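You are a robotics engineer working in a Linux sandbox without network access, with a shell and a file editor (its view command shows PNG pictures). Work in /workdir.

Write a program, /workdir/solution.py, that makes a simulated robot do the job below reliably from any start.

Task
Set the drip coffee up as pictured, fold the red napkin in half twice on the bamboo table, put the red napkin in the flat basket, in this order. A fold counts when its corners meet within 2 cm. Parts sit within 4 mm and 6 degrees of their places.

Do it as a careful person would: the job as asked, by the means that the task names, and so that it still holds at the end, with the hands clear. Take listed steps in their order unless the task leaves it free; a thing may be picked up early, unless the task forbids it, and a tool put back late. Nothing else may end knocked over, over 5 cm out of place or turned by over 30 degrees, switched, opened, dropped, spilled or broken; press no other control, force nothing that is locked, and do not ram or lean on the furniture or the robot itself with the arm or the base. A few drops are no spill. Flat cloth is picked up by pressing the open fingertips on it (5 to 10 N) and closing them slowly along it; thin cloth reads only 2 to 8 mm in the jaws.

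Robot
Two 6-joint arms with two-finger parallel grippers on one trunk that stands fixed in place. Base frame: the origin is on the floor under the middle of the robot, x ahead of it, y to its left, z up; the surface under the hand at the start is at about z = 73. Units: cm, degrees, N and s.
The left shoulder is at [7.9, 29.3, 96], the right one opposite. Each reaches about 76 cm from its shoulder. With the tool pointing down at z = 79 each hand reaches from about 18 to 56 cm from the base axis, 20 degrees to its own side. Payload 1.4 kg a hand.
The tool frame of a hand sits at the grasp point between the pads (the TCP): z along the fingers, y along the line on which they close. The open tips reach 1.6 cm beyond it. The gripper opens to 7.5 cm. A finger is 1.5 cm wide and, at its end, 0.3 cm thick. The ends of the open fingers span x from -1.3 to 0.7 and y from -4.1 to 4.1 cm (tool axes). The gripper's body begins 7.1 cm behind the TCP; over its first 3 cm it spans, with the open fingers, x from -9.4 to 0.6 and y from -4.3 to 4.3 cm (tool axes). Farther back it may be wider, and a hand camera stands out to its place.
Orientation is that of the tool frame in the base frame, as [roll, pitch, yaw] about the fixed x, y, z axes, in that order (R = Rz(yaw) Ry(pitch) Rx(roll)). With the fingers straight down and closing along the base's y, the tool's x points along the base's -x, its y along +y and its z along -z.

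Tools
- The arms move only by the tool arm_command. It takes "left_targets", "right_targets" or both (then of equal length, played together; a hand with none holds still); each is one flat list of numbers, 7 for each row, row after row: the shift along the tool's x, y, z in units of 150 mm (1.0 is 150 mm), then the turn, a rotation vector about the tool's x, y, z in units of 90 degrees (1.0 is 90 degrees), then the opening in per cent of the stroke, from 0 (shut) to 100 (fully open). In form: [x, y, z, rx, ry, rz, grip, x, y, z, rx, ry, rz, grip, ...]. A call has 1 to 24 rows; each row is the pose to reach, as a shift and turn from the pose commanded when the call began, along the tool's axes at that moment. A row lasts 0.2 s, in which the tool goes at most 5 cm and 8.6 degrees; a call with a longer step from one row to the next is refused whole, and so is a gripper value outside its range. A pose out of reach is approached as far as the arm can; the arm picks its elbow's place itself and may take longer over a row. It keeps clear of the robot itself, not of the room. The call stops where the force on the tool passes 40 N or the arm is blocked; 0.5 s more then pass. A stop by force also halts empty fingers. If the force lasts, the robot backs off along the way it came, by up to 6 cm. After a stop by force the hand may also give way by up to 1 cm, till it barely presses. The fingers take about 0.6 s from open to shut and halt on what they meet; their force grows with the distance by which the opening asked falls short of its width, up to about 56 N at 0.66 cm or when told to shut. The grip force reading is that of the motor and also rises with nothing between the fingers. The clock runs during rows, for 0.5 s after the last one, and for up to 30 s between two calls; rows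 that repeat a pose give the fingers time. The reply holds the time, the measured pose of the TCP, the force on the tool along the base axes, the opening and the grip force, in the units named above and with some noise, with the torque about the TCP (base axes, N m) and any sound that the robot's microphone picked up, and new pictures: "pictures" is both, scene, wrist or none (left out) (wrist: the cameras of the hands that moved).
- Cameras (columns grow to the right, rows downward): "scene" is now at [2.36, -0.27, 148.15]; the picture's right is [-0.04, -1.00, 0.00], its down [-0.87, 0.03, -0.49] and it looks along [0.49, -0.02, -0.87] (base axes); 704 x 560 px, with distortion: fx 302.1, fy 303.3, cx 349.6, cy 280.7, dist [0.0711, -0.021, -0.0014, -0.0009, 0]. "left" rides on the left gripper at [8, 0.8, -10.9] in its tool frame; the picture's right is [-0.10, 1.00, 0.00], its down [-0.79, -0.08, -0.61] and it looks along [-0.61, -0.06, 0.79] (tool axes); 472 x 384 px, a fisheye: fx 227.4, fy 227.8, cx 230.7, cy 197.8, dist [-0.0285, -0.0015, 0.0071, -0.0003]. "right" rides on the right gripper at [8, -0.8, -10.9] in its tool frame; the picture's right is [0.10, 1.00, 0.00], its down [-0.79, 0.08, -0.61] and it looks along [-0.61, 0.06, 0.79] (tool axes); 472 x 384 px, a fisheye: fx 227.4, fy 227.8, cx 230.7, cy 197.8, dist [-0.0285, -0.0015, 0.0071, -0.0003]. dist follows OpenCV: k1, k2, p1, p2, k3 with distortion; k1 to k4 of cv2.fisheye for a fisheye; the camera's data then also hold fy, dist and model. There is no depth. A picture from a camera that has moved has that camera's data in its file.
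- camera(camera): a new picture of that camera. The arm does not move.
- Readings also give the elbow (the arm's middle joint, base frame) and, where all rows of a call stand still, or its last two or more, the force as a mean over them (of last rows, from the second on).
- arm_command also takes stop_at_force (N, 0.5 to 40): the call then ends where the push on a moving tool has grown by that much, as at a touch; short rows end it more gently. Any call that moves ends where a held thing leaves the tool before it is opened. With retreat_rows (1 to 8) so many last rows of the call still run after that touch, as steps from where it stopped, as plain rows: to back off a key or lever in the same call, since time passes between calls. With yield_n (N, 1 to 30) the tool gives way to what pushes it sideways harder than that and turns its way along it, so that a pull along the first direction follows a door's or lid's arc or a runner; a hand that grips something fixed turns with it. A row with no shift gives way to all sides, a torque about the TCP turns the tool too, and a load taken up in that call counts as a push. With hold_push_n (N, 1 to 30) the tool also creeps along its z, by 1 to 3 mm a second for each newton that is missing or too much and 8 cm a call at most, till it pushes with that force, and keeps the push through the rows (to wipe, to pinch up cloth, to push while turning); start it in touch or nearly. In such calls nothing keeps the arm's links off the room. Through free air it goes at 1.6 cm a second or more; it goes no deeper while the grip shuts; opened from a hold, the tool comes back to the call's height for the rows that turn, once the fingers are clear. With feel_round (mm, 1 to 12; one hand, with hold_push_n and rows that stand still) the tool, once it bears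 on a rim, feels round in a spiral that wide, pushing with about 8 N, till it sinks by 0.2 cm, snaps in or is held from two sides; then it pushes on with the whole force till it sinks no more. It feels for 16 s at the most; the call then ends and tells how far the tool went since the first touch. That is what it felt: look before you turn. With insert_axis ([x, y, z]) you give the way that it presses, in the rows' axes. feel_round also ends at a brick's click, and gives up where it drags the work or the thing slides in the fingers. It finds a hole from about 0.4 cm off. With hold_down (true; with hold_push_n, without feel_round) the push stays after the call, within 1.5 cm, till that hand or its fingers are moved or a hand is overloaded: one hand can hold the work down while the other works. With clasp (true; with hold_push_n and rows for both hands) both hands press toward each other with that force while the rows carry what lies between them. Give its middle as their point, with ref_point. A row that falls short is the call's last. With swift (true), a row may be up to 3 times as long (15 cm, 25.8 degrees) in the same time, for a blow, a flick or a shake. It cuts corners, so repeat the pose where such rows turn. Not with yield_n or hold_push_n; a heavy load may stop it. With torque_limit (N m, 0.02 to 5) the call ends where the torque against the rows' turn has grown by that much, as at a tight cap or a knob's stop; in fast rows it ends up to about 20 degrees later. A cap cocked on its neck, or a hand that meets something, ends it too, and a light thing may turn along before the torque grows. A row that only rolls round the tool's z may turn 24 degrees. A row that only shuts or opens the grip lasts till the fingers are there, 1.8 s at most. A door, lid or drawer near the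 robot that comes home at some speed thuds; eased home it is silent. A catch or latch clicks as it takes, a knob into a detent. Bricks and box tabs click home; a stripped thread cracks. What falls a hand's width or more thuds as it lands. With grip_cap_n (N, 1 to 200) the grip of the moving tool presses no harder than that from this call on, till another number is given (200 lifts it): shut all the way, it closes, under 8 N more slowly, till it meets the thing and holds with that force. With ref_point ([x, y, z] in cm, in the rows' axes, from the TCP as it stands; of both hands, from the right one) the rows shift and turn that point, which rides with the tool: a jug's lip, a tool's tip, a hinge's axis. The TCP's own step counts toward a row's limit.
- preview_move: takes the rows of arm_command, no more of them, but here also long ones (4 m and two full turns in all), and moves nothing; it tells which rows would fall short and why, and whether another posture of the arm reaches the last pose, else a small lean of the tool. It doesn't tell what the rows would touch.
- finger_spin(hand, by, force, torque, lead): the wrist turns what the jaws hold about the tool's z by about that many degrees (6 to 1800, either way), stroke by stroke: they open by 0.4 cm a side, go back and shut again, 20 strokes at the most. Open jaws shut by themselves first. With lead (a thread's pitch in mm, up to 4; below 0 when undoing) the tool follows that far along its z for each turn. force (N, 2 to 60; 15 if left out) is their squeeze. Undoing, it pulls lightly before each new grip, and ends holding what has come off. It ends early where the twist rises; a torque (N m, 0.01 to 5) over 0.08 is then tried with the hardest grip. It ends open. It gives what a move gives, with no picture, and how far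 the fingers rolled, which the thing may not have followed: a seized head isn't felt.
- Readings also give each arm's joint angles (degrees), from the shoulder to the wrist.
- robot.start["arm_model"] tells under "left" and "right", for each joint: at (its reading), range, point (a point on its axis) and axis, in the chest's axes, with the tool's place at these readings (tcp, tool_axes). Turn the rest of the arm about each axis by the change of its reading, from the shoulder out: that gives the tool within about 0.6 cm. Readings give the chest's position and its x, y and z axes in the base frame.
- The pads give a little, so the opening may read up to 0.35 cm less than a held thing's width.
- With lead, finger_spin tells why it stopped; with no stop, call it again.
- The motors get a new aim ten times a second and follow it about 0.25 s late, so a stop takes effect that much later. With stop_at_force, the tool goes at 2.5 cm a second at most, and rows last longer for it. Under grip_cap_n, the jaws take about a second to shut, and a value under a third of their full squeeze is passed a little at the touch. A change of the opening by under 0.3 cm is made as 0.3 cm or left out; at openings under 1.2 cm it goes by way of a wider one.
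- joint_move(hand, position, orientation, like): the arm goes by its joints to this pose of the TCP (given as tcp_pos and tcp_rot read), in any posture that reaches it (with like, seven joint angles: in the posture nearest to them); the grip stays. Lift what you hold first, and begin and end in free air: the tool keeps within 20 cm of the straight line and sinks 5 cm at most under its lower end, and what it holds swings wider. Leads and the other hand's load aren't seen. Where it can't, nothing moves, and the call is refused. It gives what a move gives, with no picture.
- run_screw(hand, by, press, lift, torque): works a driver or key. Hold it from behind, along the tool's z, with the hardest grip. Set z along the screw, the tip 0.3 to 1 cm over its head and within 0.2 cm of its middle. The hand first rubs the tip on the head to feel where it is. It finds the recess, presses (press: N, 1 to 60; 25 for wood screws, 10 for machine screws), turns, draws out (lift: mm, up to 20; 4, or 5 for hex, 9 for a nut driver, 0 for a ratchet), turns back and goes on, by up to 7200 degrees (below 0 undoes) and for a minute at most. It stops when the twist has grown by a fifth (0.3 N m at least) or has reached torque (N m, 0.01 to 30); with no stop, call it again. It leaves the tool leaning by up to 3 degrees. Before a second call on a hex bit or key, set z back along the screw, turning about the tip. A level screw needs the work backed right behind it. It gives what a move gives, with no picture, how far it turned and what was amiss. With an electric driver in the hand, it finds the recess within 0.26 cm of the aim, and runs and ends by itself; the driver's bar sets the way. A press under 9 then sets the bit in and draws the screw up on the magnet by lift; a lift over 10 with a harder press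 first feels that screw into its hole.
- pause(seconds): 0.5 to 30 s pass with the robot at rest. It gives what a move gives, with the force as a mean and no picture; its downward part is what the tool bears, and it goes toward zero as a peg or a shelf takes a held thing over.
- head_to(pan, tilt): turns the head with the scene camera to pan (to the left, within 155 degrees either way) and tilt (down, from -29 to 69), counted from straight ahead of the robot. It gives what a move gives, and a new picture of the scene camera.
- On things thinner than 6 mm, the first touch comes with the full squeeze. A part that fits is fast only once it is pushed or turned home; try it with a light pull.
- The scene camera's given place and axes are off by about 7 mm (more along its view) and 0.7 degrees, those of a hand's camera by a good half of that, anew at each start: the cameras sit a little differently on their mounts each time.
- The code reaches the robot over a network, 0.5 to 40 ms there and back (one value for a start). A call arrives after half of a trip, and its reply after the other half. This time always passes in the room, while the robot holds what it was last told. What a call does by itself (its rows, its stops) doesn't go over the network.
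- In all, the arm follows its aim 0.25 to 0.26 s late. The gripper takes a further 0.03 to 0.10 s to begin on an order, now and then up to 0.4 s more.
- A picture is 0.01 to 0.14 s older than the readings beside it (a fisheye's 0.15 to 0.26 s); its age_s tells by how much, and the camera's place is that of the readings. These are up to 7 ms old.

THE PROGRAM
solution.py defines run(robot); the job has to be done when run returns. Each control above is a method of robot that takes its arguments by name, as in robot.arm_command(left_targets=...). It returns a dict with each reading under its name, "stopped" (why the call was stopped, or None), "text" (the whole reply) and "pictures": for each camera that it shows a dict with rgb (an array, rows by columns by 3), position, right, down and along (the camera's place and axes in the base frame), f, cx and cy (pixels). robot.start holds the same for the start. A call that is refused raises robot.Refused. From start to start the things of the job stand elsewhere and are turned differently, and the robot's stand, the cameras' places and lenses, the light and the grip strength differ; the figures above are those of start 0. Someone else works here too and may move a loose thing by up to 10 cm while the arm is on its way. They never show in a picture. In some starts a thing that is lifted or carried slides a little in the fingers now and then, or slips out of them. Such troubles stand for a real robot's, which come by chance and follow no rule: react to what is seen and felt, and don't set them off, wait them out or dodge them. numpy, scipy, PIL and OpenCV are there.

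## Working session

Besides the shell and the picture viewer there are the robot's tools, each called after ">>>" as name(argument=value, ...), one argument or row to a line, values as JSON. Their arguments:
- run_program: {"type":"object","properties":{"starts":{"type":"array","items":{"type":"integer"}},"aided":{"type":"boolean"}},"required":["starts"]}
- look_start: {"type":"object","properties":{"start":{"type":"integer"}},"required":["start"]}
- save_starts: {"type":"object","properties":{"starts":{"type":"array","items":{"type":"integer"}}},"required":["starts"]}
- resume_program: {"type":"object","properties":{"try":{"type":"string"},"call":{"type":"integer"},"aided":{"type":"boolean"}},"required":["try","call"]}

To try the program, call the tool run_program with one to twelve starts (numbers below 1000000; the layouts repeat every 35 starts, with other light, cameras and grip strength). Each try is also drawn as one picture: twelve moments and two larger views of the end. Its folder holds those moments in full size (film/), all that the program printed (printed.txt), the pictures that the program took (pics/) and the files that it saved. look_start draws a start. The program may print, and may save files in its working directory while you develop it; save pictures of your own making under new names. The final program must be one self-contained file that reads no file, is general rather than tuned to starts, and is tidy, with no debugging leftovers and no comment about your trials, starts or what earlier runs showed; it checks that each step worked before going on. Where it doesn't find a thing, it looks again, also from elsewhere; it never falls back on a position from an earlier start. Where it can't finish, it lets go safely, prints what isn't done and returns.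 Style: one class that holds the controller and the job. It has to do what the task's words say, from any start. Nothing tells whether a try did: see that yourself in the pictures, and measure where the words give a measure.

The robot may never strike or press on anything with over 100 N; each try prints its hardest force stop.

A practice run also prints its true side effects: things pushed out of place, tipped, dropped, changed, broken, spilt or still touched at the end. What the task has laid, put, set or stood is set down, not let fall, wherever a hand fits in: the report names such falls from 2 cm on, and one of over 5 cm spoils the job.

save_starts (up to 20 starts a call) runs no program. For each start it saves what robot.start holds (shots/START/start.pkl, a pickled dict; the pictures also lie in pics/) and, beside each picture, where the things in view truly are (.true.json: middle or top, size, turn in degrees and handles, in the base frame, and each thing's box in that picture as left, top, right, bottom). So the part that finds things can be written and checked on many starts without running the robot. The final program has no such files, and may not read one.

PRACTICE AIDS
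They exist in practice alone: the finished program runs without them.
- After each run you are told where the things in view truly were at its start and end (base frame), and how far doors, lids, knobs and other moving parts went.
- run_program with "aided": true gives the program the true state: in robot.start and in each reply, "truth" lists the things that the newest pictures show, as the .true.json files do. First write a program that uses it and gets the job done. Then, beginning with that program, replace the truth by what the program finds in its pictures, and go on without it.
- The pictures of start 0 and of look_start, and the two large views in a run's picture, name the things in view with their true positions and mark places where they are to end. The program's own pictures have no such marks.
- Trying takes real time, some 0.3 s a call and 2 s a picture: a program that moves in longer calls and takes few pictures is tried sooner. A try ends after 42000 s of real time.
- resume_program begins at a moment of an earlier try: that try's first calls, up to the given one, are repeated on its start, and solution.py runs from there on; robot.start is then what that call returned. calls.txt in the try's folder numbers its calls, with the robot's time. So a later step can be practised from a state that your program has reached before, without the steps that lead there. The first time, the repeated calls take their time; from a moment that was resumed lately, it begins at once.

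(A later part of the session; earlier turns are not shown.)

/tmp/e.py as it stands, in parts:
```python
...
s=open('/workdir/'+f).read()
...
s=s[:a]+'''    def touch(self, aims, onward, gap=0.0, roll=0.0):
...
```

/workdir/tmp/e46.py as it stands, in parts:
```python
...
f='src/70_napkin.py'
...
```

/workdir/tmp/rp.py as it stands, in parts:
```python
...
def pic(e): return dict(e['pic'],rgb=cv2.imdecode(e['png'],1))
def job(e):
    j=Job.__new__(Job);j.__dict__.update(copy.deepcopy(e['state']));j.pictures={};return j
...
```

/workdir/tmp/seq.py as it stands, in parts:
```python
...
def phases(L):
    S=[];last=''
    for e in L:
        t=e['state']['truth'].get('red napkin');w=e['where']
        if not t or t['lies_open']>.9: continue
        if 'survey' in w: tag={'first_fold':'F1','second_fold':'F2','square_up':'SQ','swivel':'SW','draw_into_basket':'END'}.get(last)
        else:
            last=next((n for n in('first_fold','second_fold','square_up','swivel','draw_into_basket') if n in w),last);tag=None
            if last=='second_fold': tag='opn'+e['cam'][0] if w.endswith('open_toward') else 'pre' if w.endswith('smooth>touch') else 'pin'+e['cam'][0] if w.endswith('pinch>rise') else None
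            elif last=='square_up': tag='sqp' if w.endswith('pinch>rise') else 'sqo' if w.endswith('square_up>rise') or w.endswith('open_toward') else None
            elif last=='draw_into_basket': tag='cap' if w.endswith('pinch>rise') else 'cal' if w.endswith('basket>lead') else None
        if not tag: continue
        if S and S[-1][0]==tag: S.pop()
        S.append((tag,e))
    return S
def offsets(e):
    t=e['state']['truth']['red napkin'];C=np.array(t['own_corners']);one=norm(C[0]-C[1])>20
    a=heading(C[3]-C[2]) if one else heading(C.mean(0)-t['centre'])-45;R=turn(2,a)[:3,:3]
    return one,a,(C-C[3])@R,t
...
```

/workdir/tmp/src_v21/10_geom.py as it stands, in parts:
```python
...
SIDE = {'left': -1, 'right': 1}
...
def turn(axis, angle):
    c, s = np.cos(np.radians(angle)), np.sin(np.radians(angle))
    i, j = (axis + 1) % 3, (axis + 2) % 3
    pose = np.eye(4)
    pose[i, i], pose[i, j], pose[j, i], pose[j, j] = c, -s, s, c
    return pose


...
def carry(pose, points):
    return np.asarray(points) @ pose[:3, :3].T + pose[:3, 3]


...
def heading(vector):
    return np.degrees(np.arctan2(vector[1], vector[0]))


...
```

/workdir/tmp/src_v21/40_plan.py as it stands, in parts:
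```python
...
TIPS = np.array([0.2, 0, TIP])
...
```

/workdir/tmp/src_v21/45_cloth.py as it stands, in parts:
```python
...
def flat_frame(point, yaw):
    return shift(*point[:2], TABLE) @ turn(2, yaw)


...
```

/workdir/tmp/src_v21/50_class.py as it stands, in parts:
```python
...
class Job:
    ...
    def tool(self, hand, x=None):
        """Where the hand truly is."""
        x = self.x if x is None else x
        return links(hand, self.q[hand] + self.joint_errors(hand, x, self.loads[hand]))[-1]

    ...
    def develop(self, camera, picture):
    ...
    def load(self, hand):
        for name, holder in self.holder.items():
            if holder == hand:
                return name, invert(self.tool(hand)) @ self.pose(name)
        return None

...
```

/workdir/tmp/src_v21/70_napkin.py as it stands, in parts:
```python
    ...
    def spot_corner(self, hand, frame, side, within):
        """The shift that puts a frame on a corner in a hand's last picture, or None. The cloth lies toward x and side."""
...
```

```bash
cd /workdir/tmp; cat > f34.py <<'E'
from seq import *
for k in sys.argv[1:]:
    L=load(k.replace('_','_start'));P=phases(L);pl=[x for t_,x in P if t_=='pinl'][-1];R=turn(2,offsets(pl)[1])[:3,:3]
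    E=[e for e in L if 'second_fold' in e['where'] and e['cam']=='left'];i=max(n for n,e in enumerate(E) if e['where'].endswith('open_toward'))
    c=np.array(E[i-1]['state']['truth']['red napkin']['own_corners'])[3];print(k);f=lambda v:'%5.1f,%4.1f'%tuple(v[:2])
    for e in E[i-5:i+1]:
        j=job(e);j.develop('left',pic(e));C=np.array(e['state']['truth']['red napkin']['own_corners']);tip=carry(j.tool('left'),TIPS)
        fr=flat_frame(C[3],heading(R[:2,0])+180);s=j.spot_corner('left',fr,1,4)
        print('  ',e['i'],e['where'][-8:],'tip',f((tip-c)@R),'%.1f'%(tip[2]-73),'c3',f((C[3]-c)@R),'c1',f((C[1]-c)@R),'seen',f((fr[:3,3]+s-c)@R) if s is not None else None)
E
python3 f34.py 048_1053 048_846 048_1083 048_1060 048_1051
```

```text
048_1053
   128 old>lead tip -18.7,-1.0 11.0 c3  -2.8, 1.0 c1 -18.1,-2.3 seen  -3.6, 2.0
   130 old>lead tip -13.8, 1.3 6.6 c3  -2.7, 0.9 c1 -13.0, 0.2 seen  -3.5, 1.7
   132 old>lead tip  -9.6, 1.2 2.7 c3  -2.4, 0.9 c1  -8.7, 0.2 seen  -3.2, 1.5
   134 old>lead tip  -6.1, 0.8 1.7 c3   0.0, 0.0 c1  -5.3,-0.1 seen  -1.0, 0.9
   139 old>lead tip  -5.8, 0.9 1.4 c3   0.0, 0.0 c1  -4.9, 0.0 seen  -0.9, 0.8
   140 n_toward tip  -5.0, 0.8 1.2 c3   0.0, 0.0 c1  -3.6,-0.7 seen None
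048_846
   141 old>lead tip -17.2, 1.1 11.1 c3  -2.5, 1.0 c1 -17.6, 1.9 seen  -1.1, 1.4
   143 old>lead tip -10.6, 0.7 6.7 c3  -2.5, 1.0 c1 -11.0, 1.9 seen  -1.2, 0.9
   145 old>lead tip  -6.9,-0.2 2.9 c3  -2.5, 1.0 c1  -7.4, 1.1 seen  -1.6, 0.5
   147 old>lead tip  -4.0,-0.9 2.1 c3  -0.5, 0.5 c1  -4.4, 0.7 seen   0.8,-0.2
   152 old>lead tip  -3.9,-0.9 1.4 c3   0.0, 0.0 c1  -4.2, 0.7 seen   1.6,-1.1
   153 n_toward tip  -3.0,-1.5 1.3 c3  -0.8,-0.1 c1  -4.0, 0.1 seen None
048_1083
   195 old>lead tip -17.1,-3.5 11.0 c3  -1.8, 0.1 c1 -16.5,-2.3 seen  -2.0, 0.1
   197 old>lead tip -12.2,-1.1 6.6 c3  -1.6, 0.1 c1 -11.4, 0.1 seen  -2.1, 0.0
   199 old>lead tip  -8.2,-0.8 2.8 c3  -1.5, 0.1 c1  -7.4, 0.4 seen  -2.2, 0.1
   201 old>lead tip  -5.1,-0.8 1.8 c3   0.0, 0.0 c1  -4.3, 0.4 seen  -0.8, 0.0
   206 old>lead tip  -5.1,-0.7 1.3 c3   0.0, 0.0 c1  -4.3, 0.5 seen  -0.7, 0.0
   207 n_toward tip  -3.8,-0.7 1.5 c3   0.0, 0.0 c1  -1.8,-0.1 seen  -0.9, 0.1
048_1060
   132 old>lead tip -18.2,-3.4 11.0 c3  -2.8, 0.5 c1 -17.4,-3.3 seen  -3.1,-0.0
   134 old>lead tip -13.3,-1.1 6.5 c3  -2.4, 0.5 c1 -12.5,-1.0 seen  -3.1, 0.2
   136 old>lead tip  -9.1,-0.6 2.7 c3  -1.7, 0.4 c1  -8.3,-0.5 seen  -2.4, 0.3
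   138 old>lead tip  -5.3,-0.4 1.7 c3   0.0, 0.0 c1  -4.4,-0.4 seen  -0.9, 0.3
   143 old>lead tip  -5.3,-0.4 1.3 c3   0.0, 0.0 c1  -4.4,-0.4 seen  -1.2, 0.3
   144 n_toward tip  -4.1,-0.6 1.5 c3   0.0, 0.0 c1  -1.7,-0.4 seen  -1.4, 0.3
048_1051
   128 old>lead tip -15.5,-1.0 11.0 c3   0.0, 0.0 c1 -15.3,-2.4 seen  -0.2, 1.2
   130 old>lead tip -10.4, 0.1 6.6 c3   0.0, 0.0 c1 -10.1,-1.3 seen  -0.1, 1.1
   132 old>lead tip  -6.0, 0.2 2.8 c3   0.0, 0.0 c1  -5.6,-1.2 seen  -0.2, 1.0
   134 old>lead tip  -2.9, 0.1 1.7 c3   0.0, 0.0 c1  -2.5,-1.3 seen  -0.0, 1.1
   139 old>lead tip  -2.8,-0.1 1.3 c3   0.0, 0.0 c1  -2.4,-1.5 seen  -0.1, 1.0
   140 n_toward tip  -1.6,-0.2 1.6 c3   0.0, 0.0 c1   0.5,-1.1 seen  -0.1, 0.9
```

```bash
cd /workdir/tmp; cat > f35.py <<'E'
# f35.py RUN: fold-1 landing
from seq import *
for run in sys.argv[1:]:
  for d in sorted(glob.glob('/workdir/runs/'+run+'_*')):
    L=load(d.split('/')[-1]);P=phases(L);F=[e for t,e in P if t=='F1']
    if not F: continue
    _,a,Cf,t=offsets(F[0]);R=turn(2,a)[:3,:3];f=lambda v:'%4.1f,%4.1f'%tuple(v[:2]);out=d[-4:]
    for h,k,u in(('left',3,0),('right',2,1)):
        E=[e for e in L if 'first_fold' in e['where'] and e['cam']==h];i=max(n for n,e in enumerate(E) if e['where'].endswith('open_toward'))
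        e=E[i-2];j=job(e);j.develop(h,pic(e));C=np.array(e['state']['truth']['red napkin']['own_corners'])
        fr=flat_frame(C[k],a-90);s=j.spot_corner(h,fr,SIDE[h],4)
        e2=E[i];tip=carry(job(e2).tool(h),TIPS);C2=np.array(e2['state']['truth']['red napkin']['own_corners']);C1=np.array(E[i-1]['state']['truth']['red napkin']['own_corners'])
        out+=' | %s seen-true %s tip-seen %s z%.1f held %s,%.1f res %s'%(h[0],f(s@R) if s is not None else '   None  ',f((tip-C[k]-s)@R) if s is not None else '   None  ',tip[2]-73,f((C1[u]-C1[k])@R),C1[u,2]-73,f(Cf[u]-Cf[k]))
    print(out,'L%.1f'%norm(C[2]-C[3]))
E
python3 f35.py 047 048
```

```text
1016 | l seen-true -0.1, 0.3 tip-seen -2.3,-1.9 z1.5 held -0.1,-3.3,2.4 res -0.6, 0.2 | r seen-true  1.1,-0.4 tip-seen  0.8,-2.1 z2.2 held  0.5,-3.5,2.2 res -0.1,-0.9 L30.2
1020 | l seen-true -0.6,-0.8 tip-seen -1.3,-2.6 z1.2 held -0.1,-5.2,3.0 res  0.6,-1.5 | r seen-true  0.7,-0.5 tip-seen  2.1,-2.4 z2.3 held  1.5,-3.6,2.1 res  0.9,-0.3 L30.2
1021 | l seen-true  2.1,-1.0 tip-seen -2.9,-1.8 z1.7 held  0.4,-2.8,1.2 res -0.0,-0.2 | r seen-true  1.5,-0.9 tip-seen  1.3,-2.1 z2.1 held  0.4,-3.4,2.2 res  0.2,-0.3 L30.3
1022 | l seen-true -0.1,-0.1 tip-seen -2.9,-1.8 z1.4 held -0.3,-3.1,1.9 res -0.2, 0.1 | r seen-true -0.5,-0.1 tip-seen  1.2,-2.1 z2.1 held  0.0,-3.6,2.3 res -0.1,-0.5 L30.2
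1024 | l seen-true -0.9, 0.5 tip-seen -2.9,-2.1 z1.9 held -1.0,-3.5,2.1 res -0.6,-0.6 | r seen-true  0.3, 0.7 tip-seen  1.1,-2.3 z1.8 held  0.2,-3.8,2.3 res -0.3,-0.8 L30.3
1031 | l seen-true -0.3, 0.1 tip-seen -3.0,-2.2 z1.2 held  0.2,-3.8,2.7 res -0.3,-0.8 | r seen-true  1.6,-0.1 tip-seen  1.1,-1.9 z2.2 held  0.6,-3.3,1.9 res  0.0, 0.1 L30.2
1032 | l seen-true -1.3, 0.2 tip-seen -2.3,-1.8 z1.5 held -0.4,-3.5,2.5 res -0.3, 0.1 | r seen-true -1.2, 0.6 tip-seen  0.5,-2.0 z2.2 held  0.2,-3.5,2.1 res -0.0,-0.8 L30.3
1038 | l seen-true -0.1, 1.8 tip-seen -2.9,-1.8 z1.6 held -0.2,-3.2,2.0 res -0.7, 0.5 | r seen-true  0.1,-0.0 tip-seen  1.2,-2.2 z1.9 held  0.3,-3.3,2.5 res -0.4,-0.6 L30.3
1039 | l seen-true  1.2, 0.3 tip-seen -2.1,-3.1 z1.7 held -0.5,-5.0,2.3 res  0.4,-1.0 | r seen-true  1.6, 0.0 tip-seen  2.0,-2.2 z2.2 held  1.5,-3.5,2.0 res  0.6,-0.2 L30.3
1040 | l seen-true -1.5, 0.9 tip-seen -2.3,-3.0 z1.4 held -0.4,-4.2,2.2 res  0.5,-1.4 | r seen-true -0.5, 0.8 tip-seen  1.7,-2.5 z2.0 held  1.5,-3.2,2.1 res  0.7,-0.7 L30.3
1042 | l seen-true  0.2, 0.6 tip-seen -2.5,-1.8 z1.5 held -0.2,-3.4,2.7 res -0.1, 0.0 | r seen-true -0.3, 1.2 tip-seen  0.9,-2.1 z2.1 held  0.4,-3.3,2.0 res  0.1,-0.2 L30.2
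1051 | l seen-true -1.0, 1.3 tip-seen -1.8,-2.7 z1.6 held -0.4,-4.2,2.5 res  0.4,-1.7 | r seen-true -0.2, 1.5 tip-seen  1.8,-2.2 z2.2 held  1.9,-3.1,2.0 res  1.2,-0.8 L30.3
1053 | l seen-true -1.7, 0.4 tip-seen -2.2,-2.7 z1.5 held -0.4,-4.1,2.4 res  0.3,-1.2 | r seen-true -1.0, 0.3 tip-seen  1.9,-2.3 z2.2 held  1.2,-3.3,2.2 res  0.6,-1.1 L30.3
1058 | l seen-true  0.1, 0.2 tip-seen -1.7,-2.7 z2.0 held -0.1,-3.8,1.9 res  0.4,-1.4 | r seen-true  0.7, 0.3 tip-seen  2.1,-2.0 z2.2 held  1.4,-2.8,2.0 res  0.9,-0.6 L30.2
1060 | l seen-true -1.4,-0.4 tip-seen -2.4,-2.8 z1.6 held  0.2,-4.5,2.1 res  0.3,-0.6 | r seen-true -0.8,-0.2 tip-seen  2.2,-2.1 z2.3 held  1.2,-3.5,2.4 res  0.4,-0.6 L30.3
1061 | l seen-true  3.5, 2.0 tip-seen -1.2,-2.6 z1.9 held  4.3,-3.0,1.5 res  3.4,-0.7 | r seen-true  1.5, 0.2 tip-seen  1.9,-2.0 z1.9 held  1.9,-3.2,2.3 res  2.7, 0.6 L26.7
1063 | l seen-true -0.3,-0.7 tip-seen -1.6,-2.8 z1.8 held  0.2,-4.0,2.2 res  0.6,-1.2 | r seen-true  0.2, 0.2 tip-seen  2.2,-1.9 z2.6 held  1.7,-3.2,1.6 res  1.0,-0.2 L30.2
1070 | l seen-true -2.5,-0.5 tip-seen -2.1,-3.0 z1.8 held -1.3,-4.4,1.2 res -0.7,-1.3 | r seen-true -0.2, 0.0 tip-seen  2.4,-2.1 z2.7 held  1.3,-3.4,2.4 res -1.0,-3.1 L30.2
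1076 | l seen-true -0.5, 0.6 tip-seen -1.9,-2.7 z1.6 held  0.2,-4.0,2.1 res  0.8,-2.2 | r seen-true  1.2, 0.7 tip-seen  2.2,-2.0 z2.3 held  2.0,-3.0,2.0 res  1.3,-0.6 L30.2
1078 | l seen-true -0.1,-0.1 tip-seen -1.8,-2.7 z1.6 held  0.1,-4.1,2.8 res  0.4,-0.8 | r seen-true  0.6, 0.2 tip-seen  1.7,-2.4 z2.2 held  1.4,-3.7,2.2 res  0.6,-0.7 L30.2
1083 | l seen-true -1.6, 0.1 tip-seen -1.8,-2.7 z1.4 held  0.1,-4.3,2.7 res  0.5,-1.8 | r seen-true -0.7, 0.4 tip-seen  2.0,-2.1 z2.2 held  1.6,-3.2,2.1 res  0.7,-0.6 L30.3
t846 | l seen-true  1.7,-0.5 tip-seen -2.3,-2.6 z1.3 held  0.9,-4.0,1.2 res  0.9,-1.5 | r seen-true  0.6, 0.3 tip-seen  2.4,-2.0 z2.1 held  1.4,-3.2,2.1 res  1.4, 0.4 L30.3
t864 | l seen-true -0.2, 1.1 tip-seen -2.6,-3.4 z1.5 held -0.3,-4.5,2.7 res -0.7, 0.3 | r seen-true  0.7, 0.6 tip-seen  2.6,-2.0 z2.2 held  0.8,-3.6,2.4 res -0.4,-1.1 L30.3
```

```bash
cd /workdir; for d in runs/048_*; do echo -n "${d##*t} "; for k in 'first_fold>' 'second_fold>' 'swivel>' 'draw_into'; do grep -m1 "^#.*$k" $d/out.txt | awk '{printf "%s %s | ",$2,$3}'; done; grep '^#' $d/out.txt | tail -1 | awk '{printf "%s %s ",$2,$3}'; tail -1 $d/out.txt; done; cat runs/048_start1051/printed.txt | tail -5; sed -n 1,200p src/40_plan.py | grep -nE "^def |^[A-Z_]+ =" 
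```

```text
1051 t229 w847 | t330 w1745 | t438 w2949 | t478 w3284 | t523 w3842 END 228 42.205448064
1053 t228 w828 | t337 w1758 | t456 w2965 | t500 w3270 | t542 w3746 END 239 41.53020421
1058 t741 w2814 | t849 w3773 | t906 w4428 END 351 106.186768001
1060 t262 w1020 | t364 w1889 | t474 w2989 | t518 w3388 | t559 w3821 END 238 41.594660616
1061 t243 w847 | t369 w1883 | t479 w3023 | t523 w3459 | t563 w3912 END 246 45.244899522
1063 t306 w1126 | t406 w2024 | t534 w3379 | t575 w3709 | t620 w4182 END 266 47.626513992
1070 t441 w1523 | t568 w2555 | t682 w3717 | t724 w4102 | t765 w4542 END 314 66.078278193
1076 t234 w818 | t364 w1850 | t528 w3384 | t574 w3837 | t616 w4273 END 268 46.003104277
1078 t497 w1912 | t604 w2867 | t784 w4440 | t827 w4808 | t869 w5222 END 381 63.783503963
1083 t334 w1469 | t435 w2357 | t649 w4230 | t693 w4661 | t733 w5034 END 326 51.150476902
846 t271 w1140 | t372 w2064 | t482 w3249 | t524 w3619 | t567 w4056 END 241 44.862357978
864 t292 w1162 | t401 w2246 | t508 w3381 | t551 w3790 | t599 w4245 END 264 51.867215589
6:STACKING = {'tumbler': ('server', BOARD, 0.7), 'phin': ('tumbler', 7.25, 0.55), 'press': ('phin', 1.95, 4.15),
9:GRIPS = {'tumbler': (5.5, 5.2), 'phin': (5.4, 3.5), 'press': (1.2, 2.7), 'lid': (1.45, 1.8),
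11:PAD = np.array([-0.35, 0, 0.9])
12:TIPS = np.array([0.2, 0, TIP])
13:GRIP_FORCE = 35
14:LEANS = range(10, 57, 4)
16:SLABS = {'server': [(2.07, 0, RING_TOP, 6.4, 4.7)], 'basket': [(1.5, 0, 2.4, 8.5, 8.5)],
18:CARD = shift(8.3) @ turn(1, 28) @ shift(5)  # it leans back, close behind the server
19:HAND_BALLS = np.array([[x, y, -8.2, 1.3] for x in (-0.6, -4.4, -6.4, -8.4) for y in (-3.9, -2, 0, 2, 3.9)]
22:FINGER_BALLS = np.array([[0.7 - r - share * (2 - 2 * r + 0.86 * (TIP - z)), r, z, r] for share in (0, 0.5, 1)
26:def opening(width):
30:def seat(name, poses):
35:def supports(name):
39:def grip_pose(name, foot, yaw, lean):
46:def tips_pose(spot, yaw, lean, roll=0.0):
51:def distance(balls, name, pose):
63:def clearance(tools, gap, poses, spared=(), load=None):
80:def outward(hand, point):
86:def best_yaw(hand, name, foot, lean, poses, spared, rise):
100:def plan_part(name, poses, foot, leans=LEANS):
112:def seating_merit(poses):
123:def free_spots(poses, cloth, edge):
131:def plan_aside(name, poses, cloth, edge):
141:def ring_grip(way, poses):
154:def plan_slide(poses, cloth, wanted):
174:def steps_between(start, end, stride, angle):
179:def plan_route(hand, hands, goal, gap, poses, spared=(), load=None):
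```

```bash
cd /workdir; for k in 1058 1070 1063 1083; do echo == $k; grep -B7 -m1 "slipped" runs/048_start$k/out.txt | cut -c1-190; done; echo == 1078; grep -nE "^>>|place|set_aside|slide_server" runs/048_start1078/out.txt | grep -E ">>" | head -12
```

```text
== 1058
  obs3 r  ser:94 lid:100 pre:84 tum:73  | tumbler off [-12.6    7.97  -1.19] tilt 0.1 ERR [ 0.12  0.11 -0.04] ttilt 0
#7 t26 w83 take>grasp>nudge r 3 [37.68 -4.43 79.85] lag [0.06 0.14 0.25] F [-0.2, -0.3, -0.1] gap 7.5 0.0 
#8 t28 w87 take>grasp>fingers r 4 [37.72 -4.41 79.81] lag [0.1  0.15 0.2 ] F [0.2, 0.5, 0.2] gap 6.1 0.0 
#9 t29 w91 take>grasp>fingers r 3 [37.71 -4.42 79.81] lag [0.09 0.14 0.2 ] F [-0.4, -0.7, 0.3] gap 5.42 30.4 
  obs4 r  ser:95 lid:100 pre:84 tum:65  | tumbler off [-12.96   7.58   0.14] tilt 1.3 ERR [ 0.04  0.16 -0.11] ttilt 1
#10 t31 w100 take r 7 [37.45 -4.71 81.18] lag [-0.24 -0.29 -0.58] F [-0.1, 0.2, -1.6] gap 5.42 30.2 
#11 t34 w110 set_down>travel r 16 [44.34 -8.69 83.86] lag [0. 0. 0.] F [0.4, 1.0, 0.3] gap 1.44 0.0 stopped in row 10 (right hand): the held thing left the tool; the commanded pose is now th
>> the tumbler slipped out of the fingers
== 1070
  obs66 r  tea:71 pot:64 tum?38/27  | pot off [-28.14  -2.09  -1.19] tilt 0.1 ERR [-0.11  0.54 -0.03] ttilt 0
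#84 t191 w703 take>grasp>nudge r 3 [ 29.38 -17.33  76.96] lag [ 0.04 -0.03  0.2 ] F [-0.4, 0.5, 0.7] gap 6.36 0.0 
#85 t194 w708 take>grasp>fingers r 4 [ 29.33 -17.35  76.89] lag [-0.01 -0.07  0.13] F [0.1, -0.3, 0.5] gap 4.56 0.0 
#86 t195 w713 take>grasp>fingers r 3 [ 29.33 -17.31  76.9 ] lag [-0.01 -0.02  0.14] F [-0.4, -0.8, -0.2] gap 4.02 33.9 
  obs67 r  ser:87 tea:71 pot:78 tum?12  | pot off [-28.57  -2.2    0.45] tilt 1.8 ERR [-0.12  0.6  -0.09] ttilt 0
#87 t197 w721 take r 7 [ 29.   -17.4   78.57] lag [-0.28 -0.05 -0.3 ] F [-0.6, 0.3, -1.7] gap 4.02 33.9 
#88 t199 w730 set_down>travel r 27 [ 29.41 -17.4   82.74] lag [0. 0. 0.] F [0.7, 0.5, 0.0] gap 0.0 19.4 stopped in row 5 (right hand): the held thing left the tool; the commanded pose is now
>> the pot slipped out of the fingers
== 1063
  obs63 r  ser:87 tea:66 pot!38/53/44/36 bas:87  | pot off [-26.31  -5.46  -1.18] tilt 0.1 ERR [-0.11  0.09 -0.02] ttilt 0
#86 t205 w726 take>grasp r 9 [ 34.74 -15.74  77.05] lag [ 0.04 -0.01 -0.03] F [0.5, -0.1, 0.4] gap 6.32 0.1 
#87 t207 w730 take>grasp>fingers r 4 [ 34.69 -15.75  77.03] lag [-0.01 -0.03 -0.05] F [-0.1, 0.4, -0.5] gap 4.6 0.0 
#88 t208 w737 take>grasp>fingers r 3 [ 34.7  -15.75  77.02] lag [-0.01 -0.02 -0.06] F [-0.2, 0.1, 0.9] gap 4.03 31.3 
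  obs64 r  ser:92 tea:69 pot:68 bas:87  | pot off [-26.8   -5.68   0.39] tilt 2.1 ERR [-0.03  0.11 -0.06] ttilt 1
#89 t210 w745 take r 6 [ 34.2  -15.97  78.69] lag [-0.45 -0.17 -0.32] F [0.8, -0.8, -0.4] gap 4.03 31.1 
#90 t213 w757 set_down>travel r 27 [ 34.91 -15.73  83.06] lag [0. 0. 0.] F [0.5, 0.9, -0.3] gap 0.0 0.0 stopped in row 7 (right hand): the held thing left the tool; the commanded pose is now
>> the pot slipped out of the fingers
== 1083
  obs14 r  ser:94 phi:93 tea:76  | phin off [-27.62  -4.55  -8.47] tilt 0.2 ERR [ 0.08 -0.04  0.03] ttilt 0
#21 t55 w193 take>grasp>nudge r 3 [ 32.62 -22.84  78.19] lag [ 0.09 -0.01  0.11] F [0.7, 0.7, 0.4] gap 7.48 0.0 
#22 t57 w197 take>grasp>fingers r 4 [ 32.53 -22.86  78.1 ] lag [ 0.01 -0.03  0.03] F [0.3, -0.6, 0.6] gap 5.87 0.1 
#23 t58 w203 take>grasp>fingers r 3 [ 32.52 -22.85  78.1 ] lag [-0.01  0.01  0.03] F [-0.5, 1.2, 0.6] gap 5.4 31.2 
  obs15 r  ser:95 phi:92 lid:80 tea:73 pre:94  | phin off [-28.01  -4.62  -6.74] tilt 0.6 ERR [ 0.02 -0.12 -0.04] ttilt 1
#24 t60 w212 take r 7 [ 32.15 -22.9   79.82] lag [-0.31 -0.08 -0.25] F [-0.1, 0.1, -0.7] gap 5.42 31.2 
#25 t63 w222 set_down>travel r 26 [ 35.98 -22.43  89.13] lag [0. 0. 0.] F [-0.9, -0.6, -1.0] gap 3.04 0.0 stopped in row 11 (right hand): the held thing left the tool; the commanded pose is 
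>> the phin slipped out of the fingers
== 1078
63:>> the phin does not sit in its place
97:>> the phin does not sit in its place
243:>> there is no room to handle the tea
273:>> there is no room to handle the tea
295:>> there is no room to handle the tea
319:>> there is no room to handle the tea
343:>> there is no room to handle the tea
362:>> not found: tea
577:>> the fingers did not catch both of the napkin's layers
795:>> Done.
```

```bash
cd /workdir; sed -n 1,215p src/40_plan.py
```

```text
# ---------------------------------------------------------------- room to move

# The coffee in the card's order: each part's support, its height on it, and how deep it dips in.
STACKING = {'tumbler': ('server', BOARD, 0.7), 'phin': ('tumbler', 7.25, 0.55), 'press': ('phin', 1.95, 4.15),
            'lid': ('phin', 5.4, 0.7), 'pot': ('server', BOARD, 0.7), 'tea': ('server', BOARD, 0.7)}
# How each part is held: its width in the jaws and the height of the fingertips on it.
GRIPS = {'tumbler': (5.5, 5.2), 'phin': (5.4, 3.5), 'press': (1.2, 2.7), 'lid': (1.45, 1.8),
         'pot': (4.1, 2.3), 'tea': (4.6, 2.3)}
PAD = np.array([-0.35, 0, 0.9])
TIPS = np.array([0.2, 0, TIP])
GRIP_FORCE = 35
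LEANS = range(10, 57, 4)
# Flat things as rounded boxes: corner radius, bottom, top and half the straight lengths.
SLABS = {'server': [(2.07, 0, RING_TOP, 6.4, 4.7)], 'basket': [(1.5, 0, 2.4, 8.5, 8.5)],
         'napkin': [(0.1, 0, 0.1, 15, 15)], 'card': [(0.1, 0, 31, 5, 28)], 'table': [(0.1, -30, 0, 200, 200)]}
CARD = shift(8.3) @ turn(1, 28) @ shift(5)  # it leans back, close behind the server
HAND_BALLS = np.array([[x, y, -8.2, 1.3] for x in (-0.6, -4.4, -6.4, -8.4) for y in (-3.9, -2, 0, 2, 3.9)]
                      + [[-4.4, 0, z, 3.3] for z in (-12, -17, -22)]
                      + [[8.7, 0.8, -12.2, 2.3], [8.7, -0.8, -12.2, 2.3], [5, 0, -13, 1.3], [2, 0, -13, 1.3]])
FINGER_BALLS = np.array([[0.7 - r - share * (2 - 2 * r + 0.86 * (TIP - z)), r, z, r] for share in (0, 0.5, 1)
                         for z, r in ((1.4, 0.2), (0, 0.3), (-1.5, 0.45), (-3, 0.75), (-4.5, 1.1), (-6, 1.3))])


def opening(width):
    return min(width + 2.2, STROKE)


def seat(name, poses):
    support, height, _ = STACKING[name]
    return poses[support] @ shift(*SEATS.get(name, (0, 0))[:2], height)


def supports(name):
    return {STACKING[name][0]} | supports(STACKING[name][0]) if name in STACKING else set()


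def grip_pose(name, foot, yaw, lean):
    """The tool's pose for holding a part that stands upright at foot."""
    pose = tool_pose([0, 0, 0], yaw, lean)
    axis, lowest = carry(pose, PAD), carry(pose, [0.5, 0, TIP])
    return shift(*(foot - [axis[0], axis[1], lowest[2] - GRIPS[name][1]])) @ pose


def tips_pose(spot, yaw, lean, roll=0.0):
    """The tool's pose with its fingertips at a spot; a roll tilts it sideways."""
    return shift(*spot) @ turn(2, yaw) @ turn(0, roll) @ turn(1, 180 - lean) @ shift(*-TIPS)


def distance(balls, name, pose):
    """The least distance of balls (x, y, z, radius in the last axis) from a thing."""
    points = carry(invert(pose), balls[..., :3])
    least = np.inf
    for radius, bottom, top, *straight in BODIES.get(name) or SLABS[name]:
        out = norm(np.maximum(abs(points[..., :2]) - (straight or 0), 0), axis=-1) - radius
        up = np.maximum(points[..., 2] - top, bottom - points[..., 2])
        gap = np.hypot(np.maximum(out, 0), np.maximum(up, 0)) + np.minimum(np.maximum(out, up), 0)
        least = min(least, (gap - balls[..., 3]).min())
    return least


def clearance(tools, gap, poses, spared=(), load=None):
    """The least distance of the hand from the things, over the given tool poses.

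    load is a held part's name and pose in the tool. It and the fingers' ends may touch the spared things.
    """
    fingers = np.vstack([(FINGER_BALLS + [0, gap / 2, 0, 0]) * [1, side, 1, 1] for side in (1, -1)])
    ends, body = fingers[fingers[:, 2] > -2], np.vstack([fingers[fingers[:, 2] <= -2], HAND_BALLS])
    if load:
        rim = [[r * np.cos(a), r * np.sin(a), z] for r, bottom, top in BODIES[load[0]] for z in (bottom, top)
               for a in np.arange(10) * np.pi / 5]
        ends = np.vstack([ends, np.column_stack([carry(load[1], rim), np.zeros(len(rim))])])
    balls = np.vstack([body, ends])
    balls = np.array([np.column_stack([carry(tool, balls[:, :3]), balls[:, 3]]) for tool in tools])
    return min(distance(balls[:, :len(body)] if name in spared else balls, name, pose)
               for name, pose in poses.items() if not (load and name == load[0]))


def outward(hand, point):
    """The level direction from a shoulder to a point."""
    way = np.array([point[0] - 6, point[1] + 30 * SIDE[hand], 0])
    return way / norm(way)


def best_yaw(hand, name, foot, lean, poses, spared, rise):
    """The merit and the yaw of the best way to come down on a part's place by rise."""
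    options = [(-np.inf, 0.0)]
    for swing in range(-90, 91, 10):
        yaw = heading(outward(hand, foot)) + swing
        tools = [shift(z=z) @ grip_pose(name, foot, yaw, lean) for z in (0, rise / 2, rise)]
        slack = min(leeway(hand, tools[0]), leeway(hand, tools[2]))
        if slack > 2:
            room = clearance(tools, opening(GRIPS[name][0]), poses, spared)
            merit = min(room, 1.2) * 2 + min(room, 3) * 0.3 + min(slack, 10) / 8 - abs(swing) / 150
            options.append((merit - 10 * (room < 0.4), yaw))
    return max(options)


def plan_part(name, poses, foot, leans=LEANS):
    """The best merit, hand, lean, and yaws for taking a part and setting it at foot; the merit is over 0 if it can be done."""
    others = {other: pose for other, pose in poses.items() if other != name}
    plans = []
    for hand, lean in itertools.product(SIDE, leans):
        down, yaw_down = best_yaw(hand, name, foot, lean, others, supports(name), STACKING[name][2] + 1)
        if down > -5:
            up, yaw_up = best_yaw(hand, name, poses[name][:3, 3], lean, others, supports(name), 4)
            plans.append((min(up, down) + 0.2 * max(up, down) - abs(lean) / 50, hand, lean, yaw_up, yaw_down))
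    return max(plans, default=(-np.inf, None, 0, 0, 0))


def seating_merit(poses):
    """The merit of the hardest place to come down on, when the parts are set up in their order."""
    poses, merits = dict(poses), []
    for name in STACKING:
        del poses[name]
        merits.append(max(best_yaw(hand, name, seat(name, poses)[:3, 3], lean, poses, supports(name), 2)[0]
                          for hand, lean in itertools.product(SIDE, LEANS)))
        poses[name] = seat(name, poses)
    return min(merits)


def free_spots(poses, cloth, edge):
    """Spots on the table within easy reach that keep off the things and the cloth, the roomiest first."""
    spots = np.array(list(itertools.product(np.arange(max(edge + 5, 30), 53, 2), range(-40, 10, 2), [TABLE])))
    rooms = [min(norm(cloth - spot, axis=1).min(), distance(np.append(spot, 5), 'server', poses['server']),
                 *(distance(np.append(spot, 0), name, pose) for name, pose in poses.items() if name in RINGS)) for spot in spots]
    return [spots[i] for i in np.argsort(rooms)[::-1] if rooms[i] > 4.5]


def plan_aside(name, poses, cloth, edge):
    """A free spot for a part, and the hand, lean and yaws for bringing it there."""
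    others = {other: pose for other, pose in poses.items() if other != name}
    for foot in free_spots(others, cloth, edge)[:5]:
        merit, *plan = plan_part(name, poses, foot, range(-22, 57, 8))
        if merit > 0:
            return foot, *plan
    raise RuntimeError(f'there is no room to handle the {name}')


def ring_grip(way, poses):
    """The merit, hand, width and pose in the server's frame of the best grip round a ring for sliding it along way."""
    grips = [(-np.inf,)]
    for (x, y, radius), hand, lean, swing in itertools.product(SEATS.values(), SIDE, range(16, 53, 6), range(-80, 81, 10)):
        foot, width = carry(way[0], [x, y, BOARD + 0.1]), 2 * (radius + RING_WALL)
        grip = invert(way[0]) @ tips_pose(foot, heading(outward(hand, foot)) + swing, lean)
        slack = min(leeway(hand, pose @ grip) for pose in way[::2])
        if slack > 3:
            room = clearance([pose @ grip for pose in way], opening(width), poses, ['server'])
            grips.append((min(room, 1.2) - 0.7 - 10 * (room < 0.7) + min(slack, 10) / 20 - lean / 200, hand, width, grip))
    return max(grips, key=lambda grip: grip[0])


def plan_slide(poses, cloth, wanted):
    """A short way for the empty server to where its seating merit is over wanted, and a grip for it; or None."""
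    outline = np.array([[x, y, 1] for x in np.linspace(-6.4, 6.4, 7) for y in np.linspace(-4.7, 4.7, 4)])
    others, ways = {name: pose for name, pose in poses.items() if name not in ('server', 'table')}, []
    for x, y, angle in itertools.product(range(-8, 1), range(-6, 7, 3), range(-78, 79, 13)):
        way = [shift(x * share, y * share) @ poses['server'] @ turn(2, angle * share) for share in np.linspace(0, 1, 5)]
        balls = np.array([np.column_stack([carry(pose, outline), np.full(len(outline), 2.07)]) for pose in way])
        if all(distance(balls[1:], name, pose) > min(1.0, distance(balls[0], name, pose)) for name, pose in others.items()) \
                and distance(np.column_stack([cloth, np.ones(len(cloth))]), 'server', way[-1]) > 0:
            big, pot, tea = (norm(carry(way[-1], [*ring[:2], 0])[:2] - [6, -30]) for ring in SEATS.values())
            effort = 0.4 * np.hypot(x, y) + abs(angle) / 15 + 3 * (np.hypot(x, y) > 4.5 or abs(angle) > 30)
            ways.append((max(2 * max(pot + 1, tea - 1) - big, 64) + effort, len(ways), way))
    for _, _, way in sorted(ways)[:6]:
        if seating_merit({**poses, 'server': way[-1]}) > wanted:
            merit, *grip = ring_grip(way, poses)
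            if merit > 0:
                return way, *grip
    return None


def steps_between(start, end, stride, angle):
    change = untwist(invert(start) @ end)
    return int(np.ceil(max(norm(change[:3]) / stride, norm(change[3:]) / angle, 1e-6)))


def plan_route(hand, hands, goal, gap, poses, spared=(), load=None):
    """Waypoints that rise, cross and come down, as low as the things allow; and their clearance."""
    def raised(pose, height, back):
        low, out = pose[2, 3], outward(hand, pose[:3, 3])
        pose = shift(*-back * out) @ shift(z=max(height - low, 0)) @ pose
        for _ in range(20):
            q = joints(hand, pose)
            step = (float(body_room(hand, q) < 2.5) - (q[2] < 30)) * out - [0, 0, q[3] > 85 and pose[2, 3] > low + 1]
            if not step.any():
                break
            pose = shift(*step) @ pose
        return pose

    def apart(tools):
        return min(room_between({**hands, hand: tool}) for tool in tools)

    start = hands[hand]
    wanted = min(2.5, clearance([start, goal], gap, poses, spared, load) - 0.1)
    lowest, routes = max(start[2, 3], goal[2, 3]), []
    for height, (back, aside) in itertools.product(np.arange(lowest, max(lowest + 5, 103), 2), ((0, 0), (5, 0), (10, 0), (0, 10))):
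        way = [start, raised(start, height, 0), raised(shift(y=-aside * SIDE[hand]) @ goal, height, back), goal]
        if back or aside:
            way.insert(3, raised(goal, min(height, goal[2, 3] + 4), 0))
        tools = [blend(a, b, share) for a, b in zip(way, way[1:])
                 for share in np.linspace(0, 1, steps_between(a, b, 1.5, 6) + 1)[1:]]
        over = [tool for tool in tools if min(norm((tool - end)[:2, 3]) for end in (start, goal)) > 1.5]
        room = min(clearance(tools, gap, poses, spared, load) - wanted,
                   clearance(over, gap, poses, (), load) - min(wanted, 1.5) if over else 0)
        room += min(0, min(leeway(hand, tool) for tool in tools) - 0.5)
        room += min(0, apart(tools[::2]) - min(2.5, apart([start, goal]) - 0.2))
        routes.append((room, way[1:]))
        if room >= 0:
            break
    room, way = max(routes, key=lambda route: route[0])
    return way, room + wanted
```

```bash
cd /workdir; for d in runs/0{11,13,14,15,32,33,35,36,38,42,48}_*; do [ -f $d/out.txt ] || continue; s=$(grep -h "^>>" $d/out.txt | cut -c4-34 | uniq | head -3 | tr '\n' ';'); case "$s" in *slipped*) echo "${d#runs/} $s";; esac; done; for r in 11 13 14 15 32 33 35 36 38 42 48; do echo -n "$r:$(ls -d runs/0${r}_* | wc -l) "; done; echo; sed -n '40,100p;225,245p' runs/048_start1078/out.txt | grep -E "^#|>>|obs" | cut -c1-175 | awk 'NR>8' | head -70
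```

```text
014_start44 the phin has been moved;the phin slipped out of the fin;the phin has been moved;
033_start598 the tumbler slipped out of the ;the pot does not go into its pl;
035_start667 the tumbler has been moved;the pot slipped out of the fing;the pot has been moved;
036_start703 the press slipped out of the fi;the napkin does not lie in the ;Not done: putting the napkin in;
036_start718 the tumbler slipped out of the ;the arm did not get to where it;the phin does not sit in its pl;
036_start727 the phin slipped out of the fin;Done.;
038_start796 the phin slipped out of the fin;the phin has been moved;the phin slipped out of the fin;
038_start799 the phin slipped out of the fin;the press is not between the fi;Done.;
048_start1058 the tumbler slipped out of the ;not found: tumbler;the phin does not sit in its pl;
048_start1063 the pot slipped out of the fing;Done.;
048_start1070 the pot slipped out of the fing;not found: pot, server;not found: pot;
048_start1083 the phin slipped out of the fin;the fingers did not catch both ;Done.;
11:4 13:1 14:6 15:4 32:10 33:8 35:8 36:8 38:12 42:12 48:12 
  obs20 r  ser:100 phi:80  | phin off [0.06 0.05 0.9 ] tilt 2.7 ERR [0.12 0.08 0.29] ttilt 0
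#29 t72 w253 set_down>nudge r 3 [60.88 -5.81 87.05] lag [-0.26 -0.03 -0.71] F [1.5, 0.7, 0.8] gap 5.32 30.0 
  obs21 r  ser:100 phi:82  | phin off [-0.06  0.    1.02] tilt 2.8 ERR [0.21 0.03 0.32] ttilt 0
#30 t73 w260 set_down>nudge r 3 [60.78 -5.86 87.18] lag [-0.32 -0.01 -0.8 ] F [0.2, -0.1, -0.2] gap 5.32 30.1 
  obs22 r  ser:100 phi:82  | phin off [0.25 0.07 0.74] tilt 2.1 ERR [0.18 0.09 0.34] ttilt 1
#31 t75 w270 set_down>nudge r 6 [61.03 -5.81 86.88] lag [-0.11  0.03 -0.24] F [0.9, 0.1, -0.8] gap 5.32 29.2 
  obs23 r  ser:100 phi:84  | phin off [0.32 0.09 0.32] tilt 1.6 ERR [0.13 0.09 0.31] ttilt 1
#32 t77 w279 set_down>nudge r 6 [61.07 -5.81 86.44] lag [0.16 0.07 0.21] F [0.9, -0.5, 1.0] gap 5.32 30.1 
  obs24 r  ser:97 phi:84  | phin off [0.3  0.09 0.3 ] tilt 1.8 ERR [0.21 0.1  0.3 ] ttilt 1
#33 t78 w285 set_down>nudge r 3 [61.06 -5.8  86.43] lag [0.39 0.14 0.67] F [-1.2, 0.3, 0.9] gap 5.32 30.0 
#34 t80 w292 set_down>let_go>fingers r 5 [60.84 -5.89 86.23] lag [0.15 0.07 0.46] F [0.3, -0.4, 0.0] gap 6.02 0.1 
  obs25 r  ser:98 phi:89  | phin off [0.27 0.09 0.26] tilt 3.0 ERR [0.13 0.13 0.25] ttilt 0
#35 t82 w297 set_down>let_go>fingers r 4 [60.7  -5.97 85.95] lag [0.08 0.08 0.25] F [-1.5, 0.8, -0.1] gap 6.68 0.0 
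  obs26 r  ser:98 phi:79  | phin off [0.28 0.1  0.26] tilt 2.9 ERR [0.14 0.13 0.26] ttilt 0
#36 t84 w303 set_down>let_go>withdraw r 8 [58.96 -6.79 90.15] lag [ 0.04 -0.06 -0.41] F [0.7, 0.1, -0.4] gap 6.68 0.1 
>> the phin does not sit in its place
#38 t90 w318 survey>park>travel r 25 [ 22.23 -40.89  99.92] lag [ 0.2   0.1  -0.07] F [0.0, -0.5, 1.4] gap 6.68 0.0 
  obs27 s  ser:95 phi:64/65 lid:96 tea:84 pre:92 pot:59/53 bas:96  | phin off [0.28 0.09 0.26] tilt 2.9 ERR [0.13 0.12 0.26] ttilt 0
  obs28 r  ser:98 phi:64/72  | phin off [0.28 0.09 0.27] tilt 2.9 ERR [0.13 0.12 0.26] ttilt 0
#41 t98 w339 take>grasp>travel r 27 [61.32 -6.06 92.28] lag [ 0.1  -0.19  0.17] F [0.1, -0.8, -0.6] gap 7.49 0.1 
  obs29 r  ser:100 phi:83  | phin off [0.27 0.09 0.27] tilt 2.9 ERR [0.13 0.12 0.27] ttilt 0
#42 t101 w347 take>grasp r 9 [61.41 -5.85 87.22] lag [ 0.19 -0.14  0.43] F [-0.1, -0.1, 0.3] gap 7.49 0.1 
  obs30 r  ser:100 phi:86  | phin off [0.27 0.08 0.27] tilt 2.9 ERR [0.13 0.11 0.27] ttilt 0
#43 t103 w352 take>grasp>nudge r 6 [60.99 -5.8  86.14] lag [ 0.03 -0.2   0.09] F [3.3, 0.1, -0.1] gap 7.49 0.1 
  obs31 r  ser:100 phi:82  | phin off [0.27 0.08 0.27] tilt 2.9 ERR [0.13 0.11 0.27] ttilt 0
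#44 t104 w356 take>grasp>nudge r 3 [61.2  -5.61 86.56] lag [ 0.05 -0.16  0.12] F [-0.5, -0.3, -0.2] gap 7.49 0.0 
#45 t106 w362 take>grasp>fingers r 4 [61.1  -5.64 86.34] lag [-0.07 -0.16 -0.11] F [-0.2, 0.3, 0.1] gap 5.81 0.1 
#46 t107 w368 take>grasp>fingers r 3 [61.13 -5.66 86.41] lag [-0.03 -0.2  -0.03] F [-1.0, 0.1, 0.3] gap 5.32 30.5 
  obs32 r  ser:100 phi:84  | phin off [-0.16 -0.06  1.21] tilt 4.5 ERR [0.17 0.01 0.3 ] ttilt 1
#47 t109 w376 take r 6 [60.82 -5.81 87.31] lag [-0.29 -0.22 -1.05] F [0.2, -0.2, -0.7] gap 5.32 31.0 
  obs33 r  ser:100 phi:81 tum:71  | phin off [-0.31 -0.08  1.84] tilt 4.0 ERR [0.2  0.08 0.34] ttilt 1
#48 t110 w383 set_down>travel r 4 [60.65 -5.85 87.94] lag [-0.22 -0.08 -0.7 ] F [0.7, 0.4, -0.7] gap 5.32 30.7 
  obs34 r  ser:100 phi:79  | phin off [-0.11 -0.01  1.17] tilt 2.9 ERR [0.16 0.01 0.36] ttilt 0
#49 t112 w390 set_down>nudge r 6 [60.78 -5.85 87.25] lag [-0.28 -0.18 -0.7 ] F [-0.1, 0.8, -0.7] gap 5.32 31.0 
  obs35 r  ser:98 phi:82  | phin off [0.14 0.07 0.84] tilt 2.3 ERR [0.18 0.08 0.34] ttilt 1
#50 t114 w397 set_down>nudge r 6 [60.98 -5.78 86.91] lag [-0.18 -0.1  -0.17] F [-1.6, -0.3, -0.8] gap 5.32 30.9 
  obs36 r  ser:98 phi:82  | phin off [0.26 0.1  0.33] tilt 1.9 ERR [0.18 0.11 0.32] ttilt 1
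#51 t116 w405 set_down>nudge r 6 [61.07 -5.77 86.39] lag [ 0.05 -0.03  0.17] F [0.1, -0.2, -0.4] gap 5.32 31.1 
  obs37 r  ser:100 phi:79  | phin off [0.35 0.14 0.35] tilt 1.6 ERR [0.16 0.04 0.34] ttilt 1
#52 t117 w414 set_down>nudge r 3 [61.14 -5.73 86.41] lag [0.33 0.12 0.74] F [2.8, 1.0, 1.4] gap 5.32 30.7 
  obs38 r  ser:96 phi:81  | phin off [0.31 0.11 0.33] tilt 1.9 ERR [0.13 0.12 0.32] ttilt 1
#53 t123 w437 set_down>nudge r 24 [61.12 -5.75 86.39] lag [0.58 0.16 1.03] F [0.8, -0.2, 1.1] gap 5.32 31.1 
  obs39 r  ser:98 phi:84  | phin off [0.26 0.09 0.33] tilt 1.6 ERR [0.17 0.09 0.32] ttilt 1
#54 t128 w464 set_down>nudge r 24 [61.06 -5.79 86.38] lag [0.68 0.17 1.09] F [-1.0, -1.0, 1.2] gap 5.32 31.0 
#55 t131 w471 set_down>let_go>fingers r 5 [60.79 -5.89 85.98] lag [0.4  0.08 0.67] F [-0.5, 0.4, 0.2] gap 5.74 0.0 
  obs40 r  ser:98 phi:82  | phin off [0.23 0.13 0.25] tilt 3.2 ERR [0.1  0.06 0.24] ttilt 0
#56 t132 w476 set_down>let_go>fingers r 4 [60.57 -6.02 85.71] lag [0.26 0.03 0.47] F [-0.1, 0.0, -0.1] gap 6.72 0.0 
  obs41 r  ser:97 phi:75  | phin off [0.25 0.14 0.26] tilt 2.9 ERR [0.11 0.06 0.25] ttilt 0
#57 t134 w485 set_down>let_go>withdraw r 8 [58.81 -6.81 89.94] lag [ 0.04 -0.01 -0.37] F [1.6, 0.3, -0.2] gap 6.72 0.1 
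>> the phin does not sit in its place
#59 t141 w500 survey>park>travel r 25 [ 22.08 -40.97 100.02] lag [0.04 0.03 0.04] F [0.5, 0.9, -0.5] gap 6.72 0.1 
  obs42 s  ser:96 phi:62/64 lid:100 tea:84 pre:94 pot:63 bas:96  | phin off [0.28 0.12 0.26] tilt 2.9 ERR [0.13 0.04 0.26] ttilt 0
  obs43 r  ser:100 phi:65  | phin off [0.28 0.12 0.27] tilt 2.8 ERR [0.13 0.04 0.26] ttilt 0
#136 t313 w1193 set_aside>take>grasp r 9 [ 45.57 -12.35  77.52] lag [ 0.11 -0.09  0.19] F [0.0, 0.1, 0.5] gap 6.75 0.0 
  obs98 r  tea:68 bas:77  | tea off [-21.34 -13.52  -1.18] tilt 0.1 ERR [-0.02  0.16 -0.03] ttilt 0
#137 t315 w1199 set_aside>take>grasp>nudge r 3 [ 45.4  -12.28  76.9 ] lag [ 0.17 -0.15  0.2 ] F [-1.4, 0.3, 0.3] gap 6.75 0.0 
#138 t317 w1205 set_aside>take>grasp>fingers r 4 [ 45.29 -12.31  76.67] lag [ 0.05 -0.2  -0.02] F [-0.2, 0.9, -0.1] gap 5.04 0.1 
#139 t318 w1211 set_aside>take>grasp>fingers r 3 [ 45.27 -12.29  76.67] lag [ 0.03 -0.18 -0.02] F [-0.1, 0.2, -0.4] gap 4.55 34.3 
  obs99 r  tea:59/59 bas:78  | tea off [-21.48 -13.6    0.16] tilt 0.5 ERR [-0.08  0.16 -0.09] ttilt 1
#140 t320 w1220 set_aside>take r 6 [ 45.07 -12.36  78.02] lag [-0.13 -0.09 -0.59] F [0.2, 0.5, -0.4] gap 4.55 34.0 
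  obs100 r  tea:77  | tea off [-31.87 -41.26  -0.  ] tilt 0.4 ERR [-0.04  0.   -0.15] ttilt 2
#141 t325 w1244 set_aside>stand>travel r 20 [ 34.64 -39.62  77.95] lag [-0.16  0.12 -0.26] F [0.7, 0.0, -1.8] gap 4.55 34.4 
  obs101 r  tea:59/64  | tea off [-31.45 -41.58  -0.86] tilt 0.8 ERR [-0.06  0.01 -0.11] ttilt 1
#142 t326 w1255 set_aside>stand>nudge r 6 [ 34.98 -39.89  77.08] lag [ 0.21  0.02 -0.01] F [-1.1, -0.8, -0.4] gap 4.55 34.5 
  obs102 r  tea:60/60  | tea off [-31.94 -41.46  -1.21] tilt 0.1 ERR [-0.02  0.01 -0.16] ttilt 1
#143 t328 w1261 set_aside>stand>nudge r 3 [ 34.55 -39.79  76.75] lag [ 0.12  0.05 -0.04] F [0.2, -0.6, -0.9] gap 4.55 34.4 
#144 t330 w1268 set_aside>stand>let_go>fingers r 5 [ 34.51 -39.79  76.77] lag [ 0.09  0.06 -0.02] F [0.1, -0.6, 0.4] gap 4.93 0.1 
  obs103 r  tea:80  | tea off [-31.95 -41.46  -1.2 ] tilt 0.9 ERR [-0.06  0.04 -0.05] ttilt 0
#145 t331 w1274 set_aside>stand>let_go>fingers r 4 [ 34.56 -39.82  76.8 ] lag [ 0.11  0.03 -0.02] F [-1.2, -0.3, 0.1] gap 5.92 0.1 
  obs104 r  tea:77  | tea off [-31.94 -41.46  -1.22] tilt 0.8 ERR [-0.04  0.03 -0.07] ttilt 0
```

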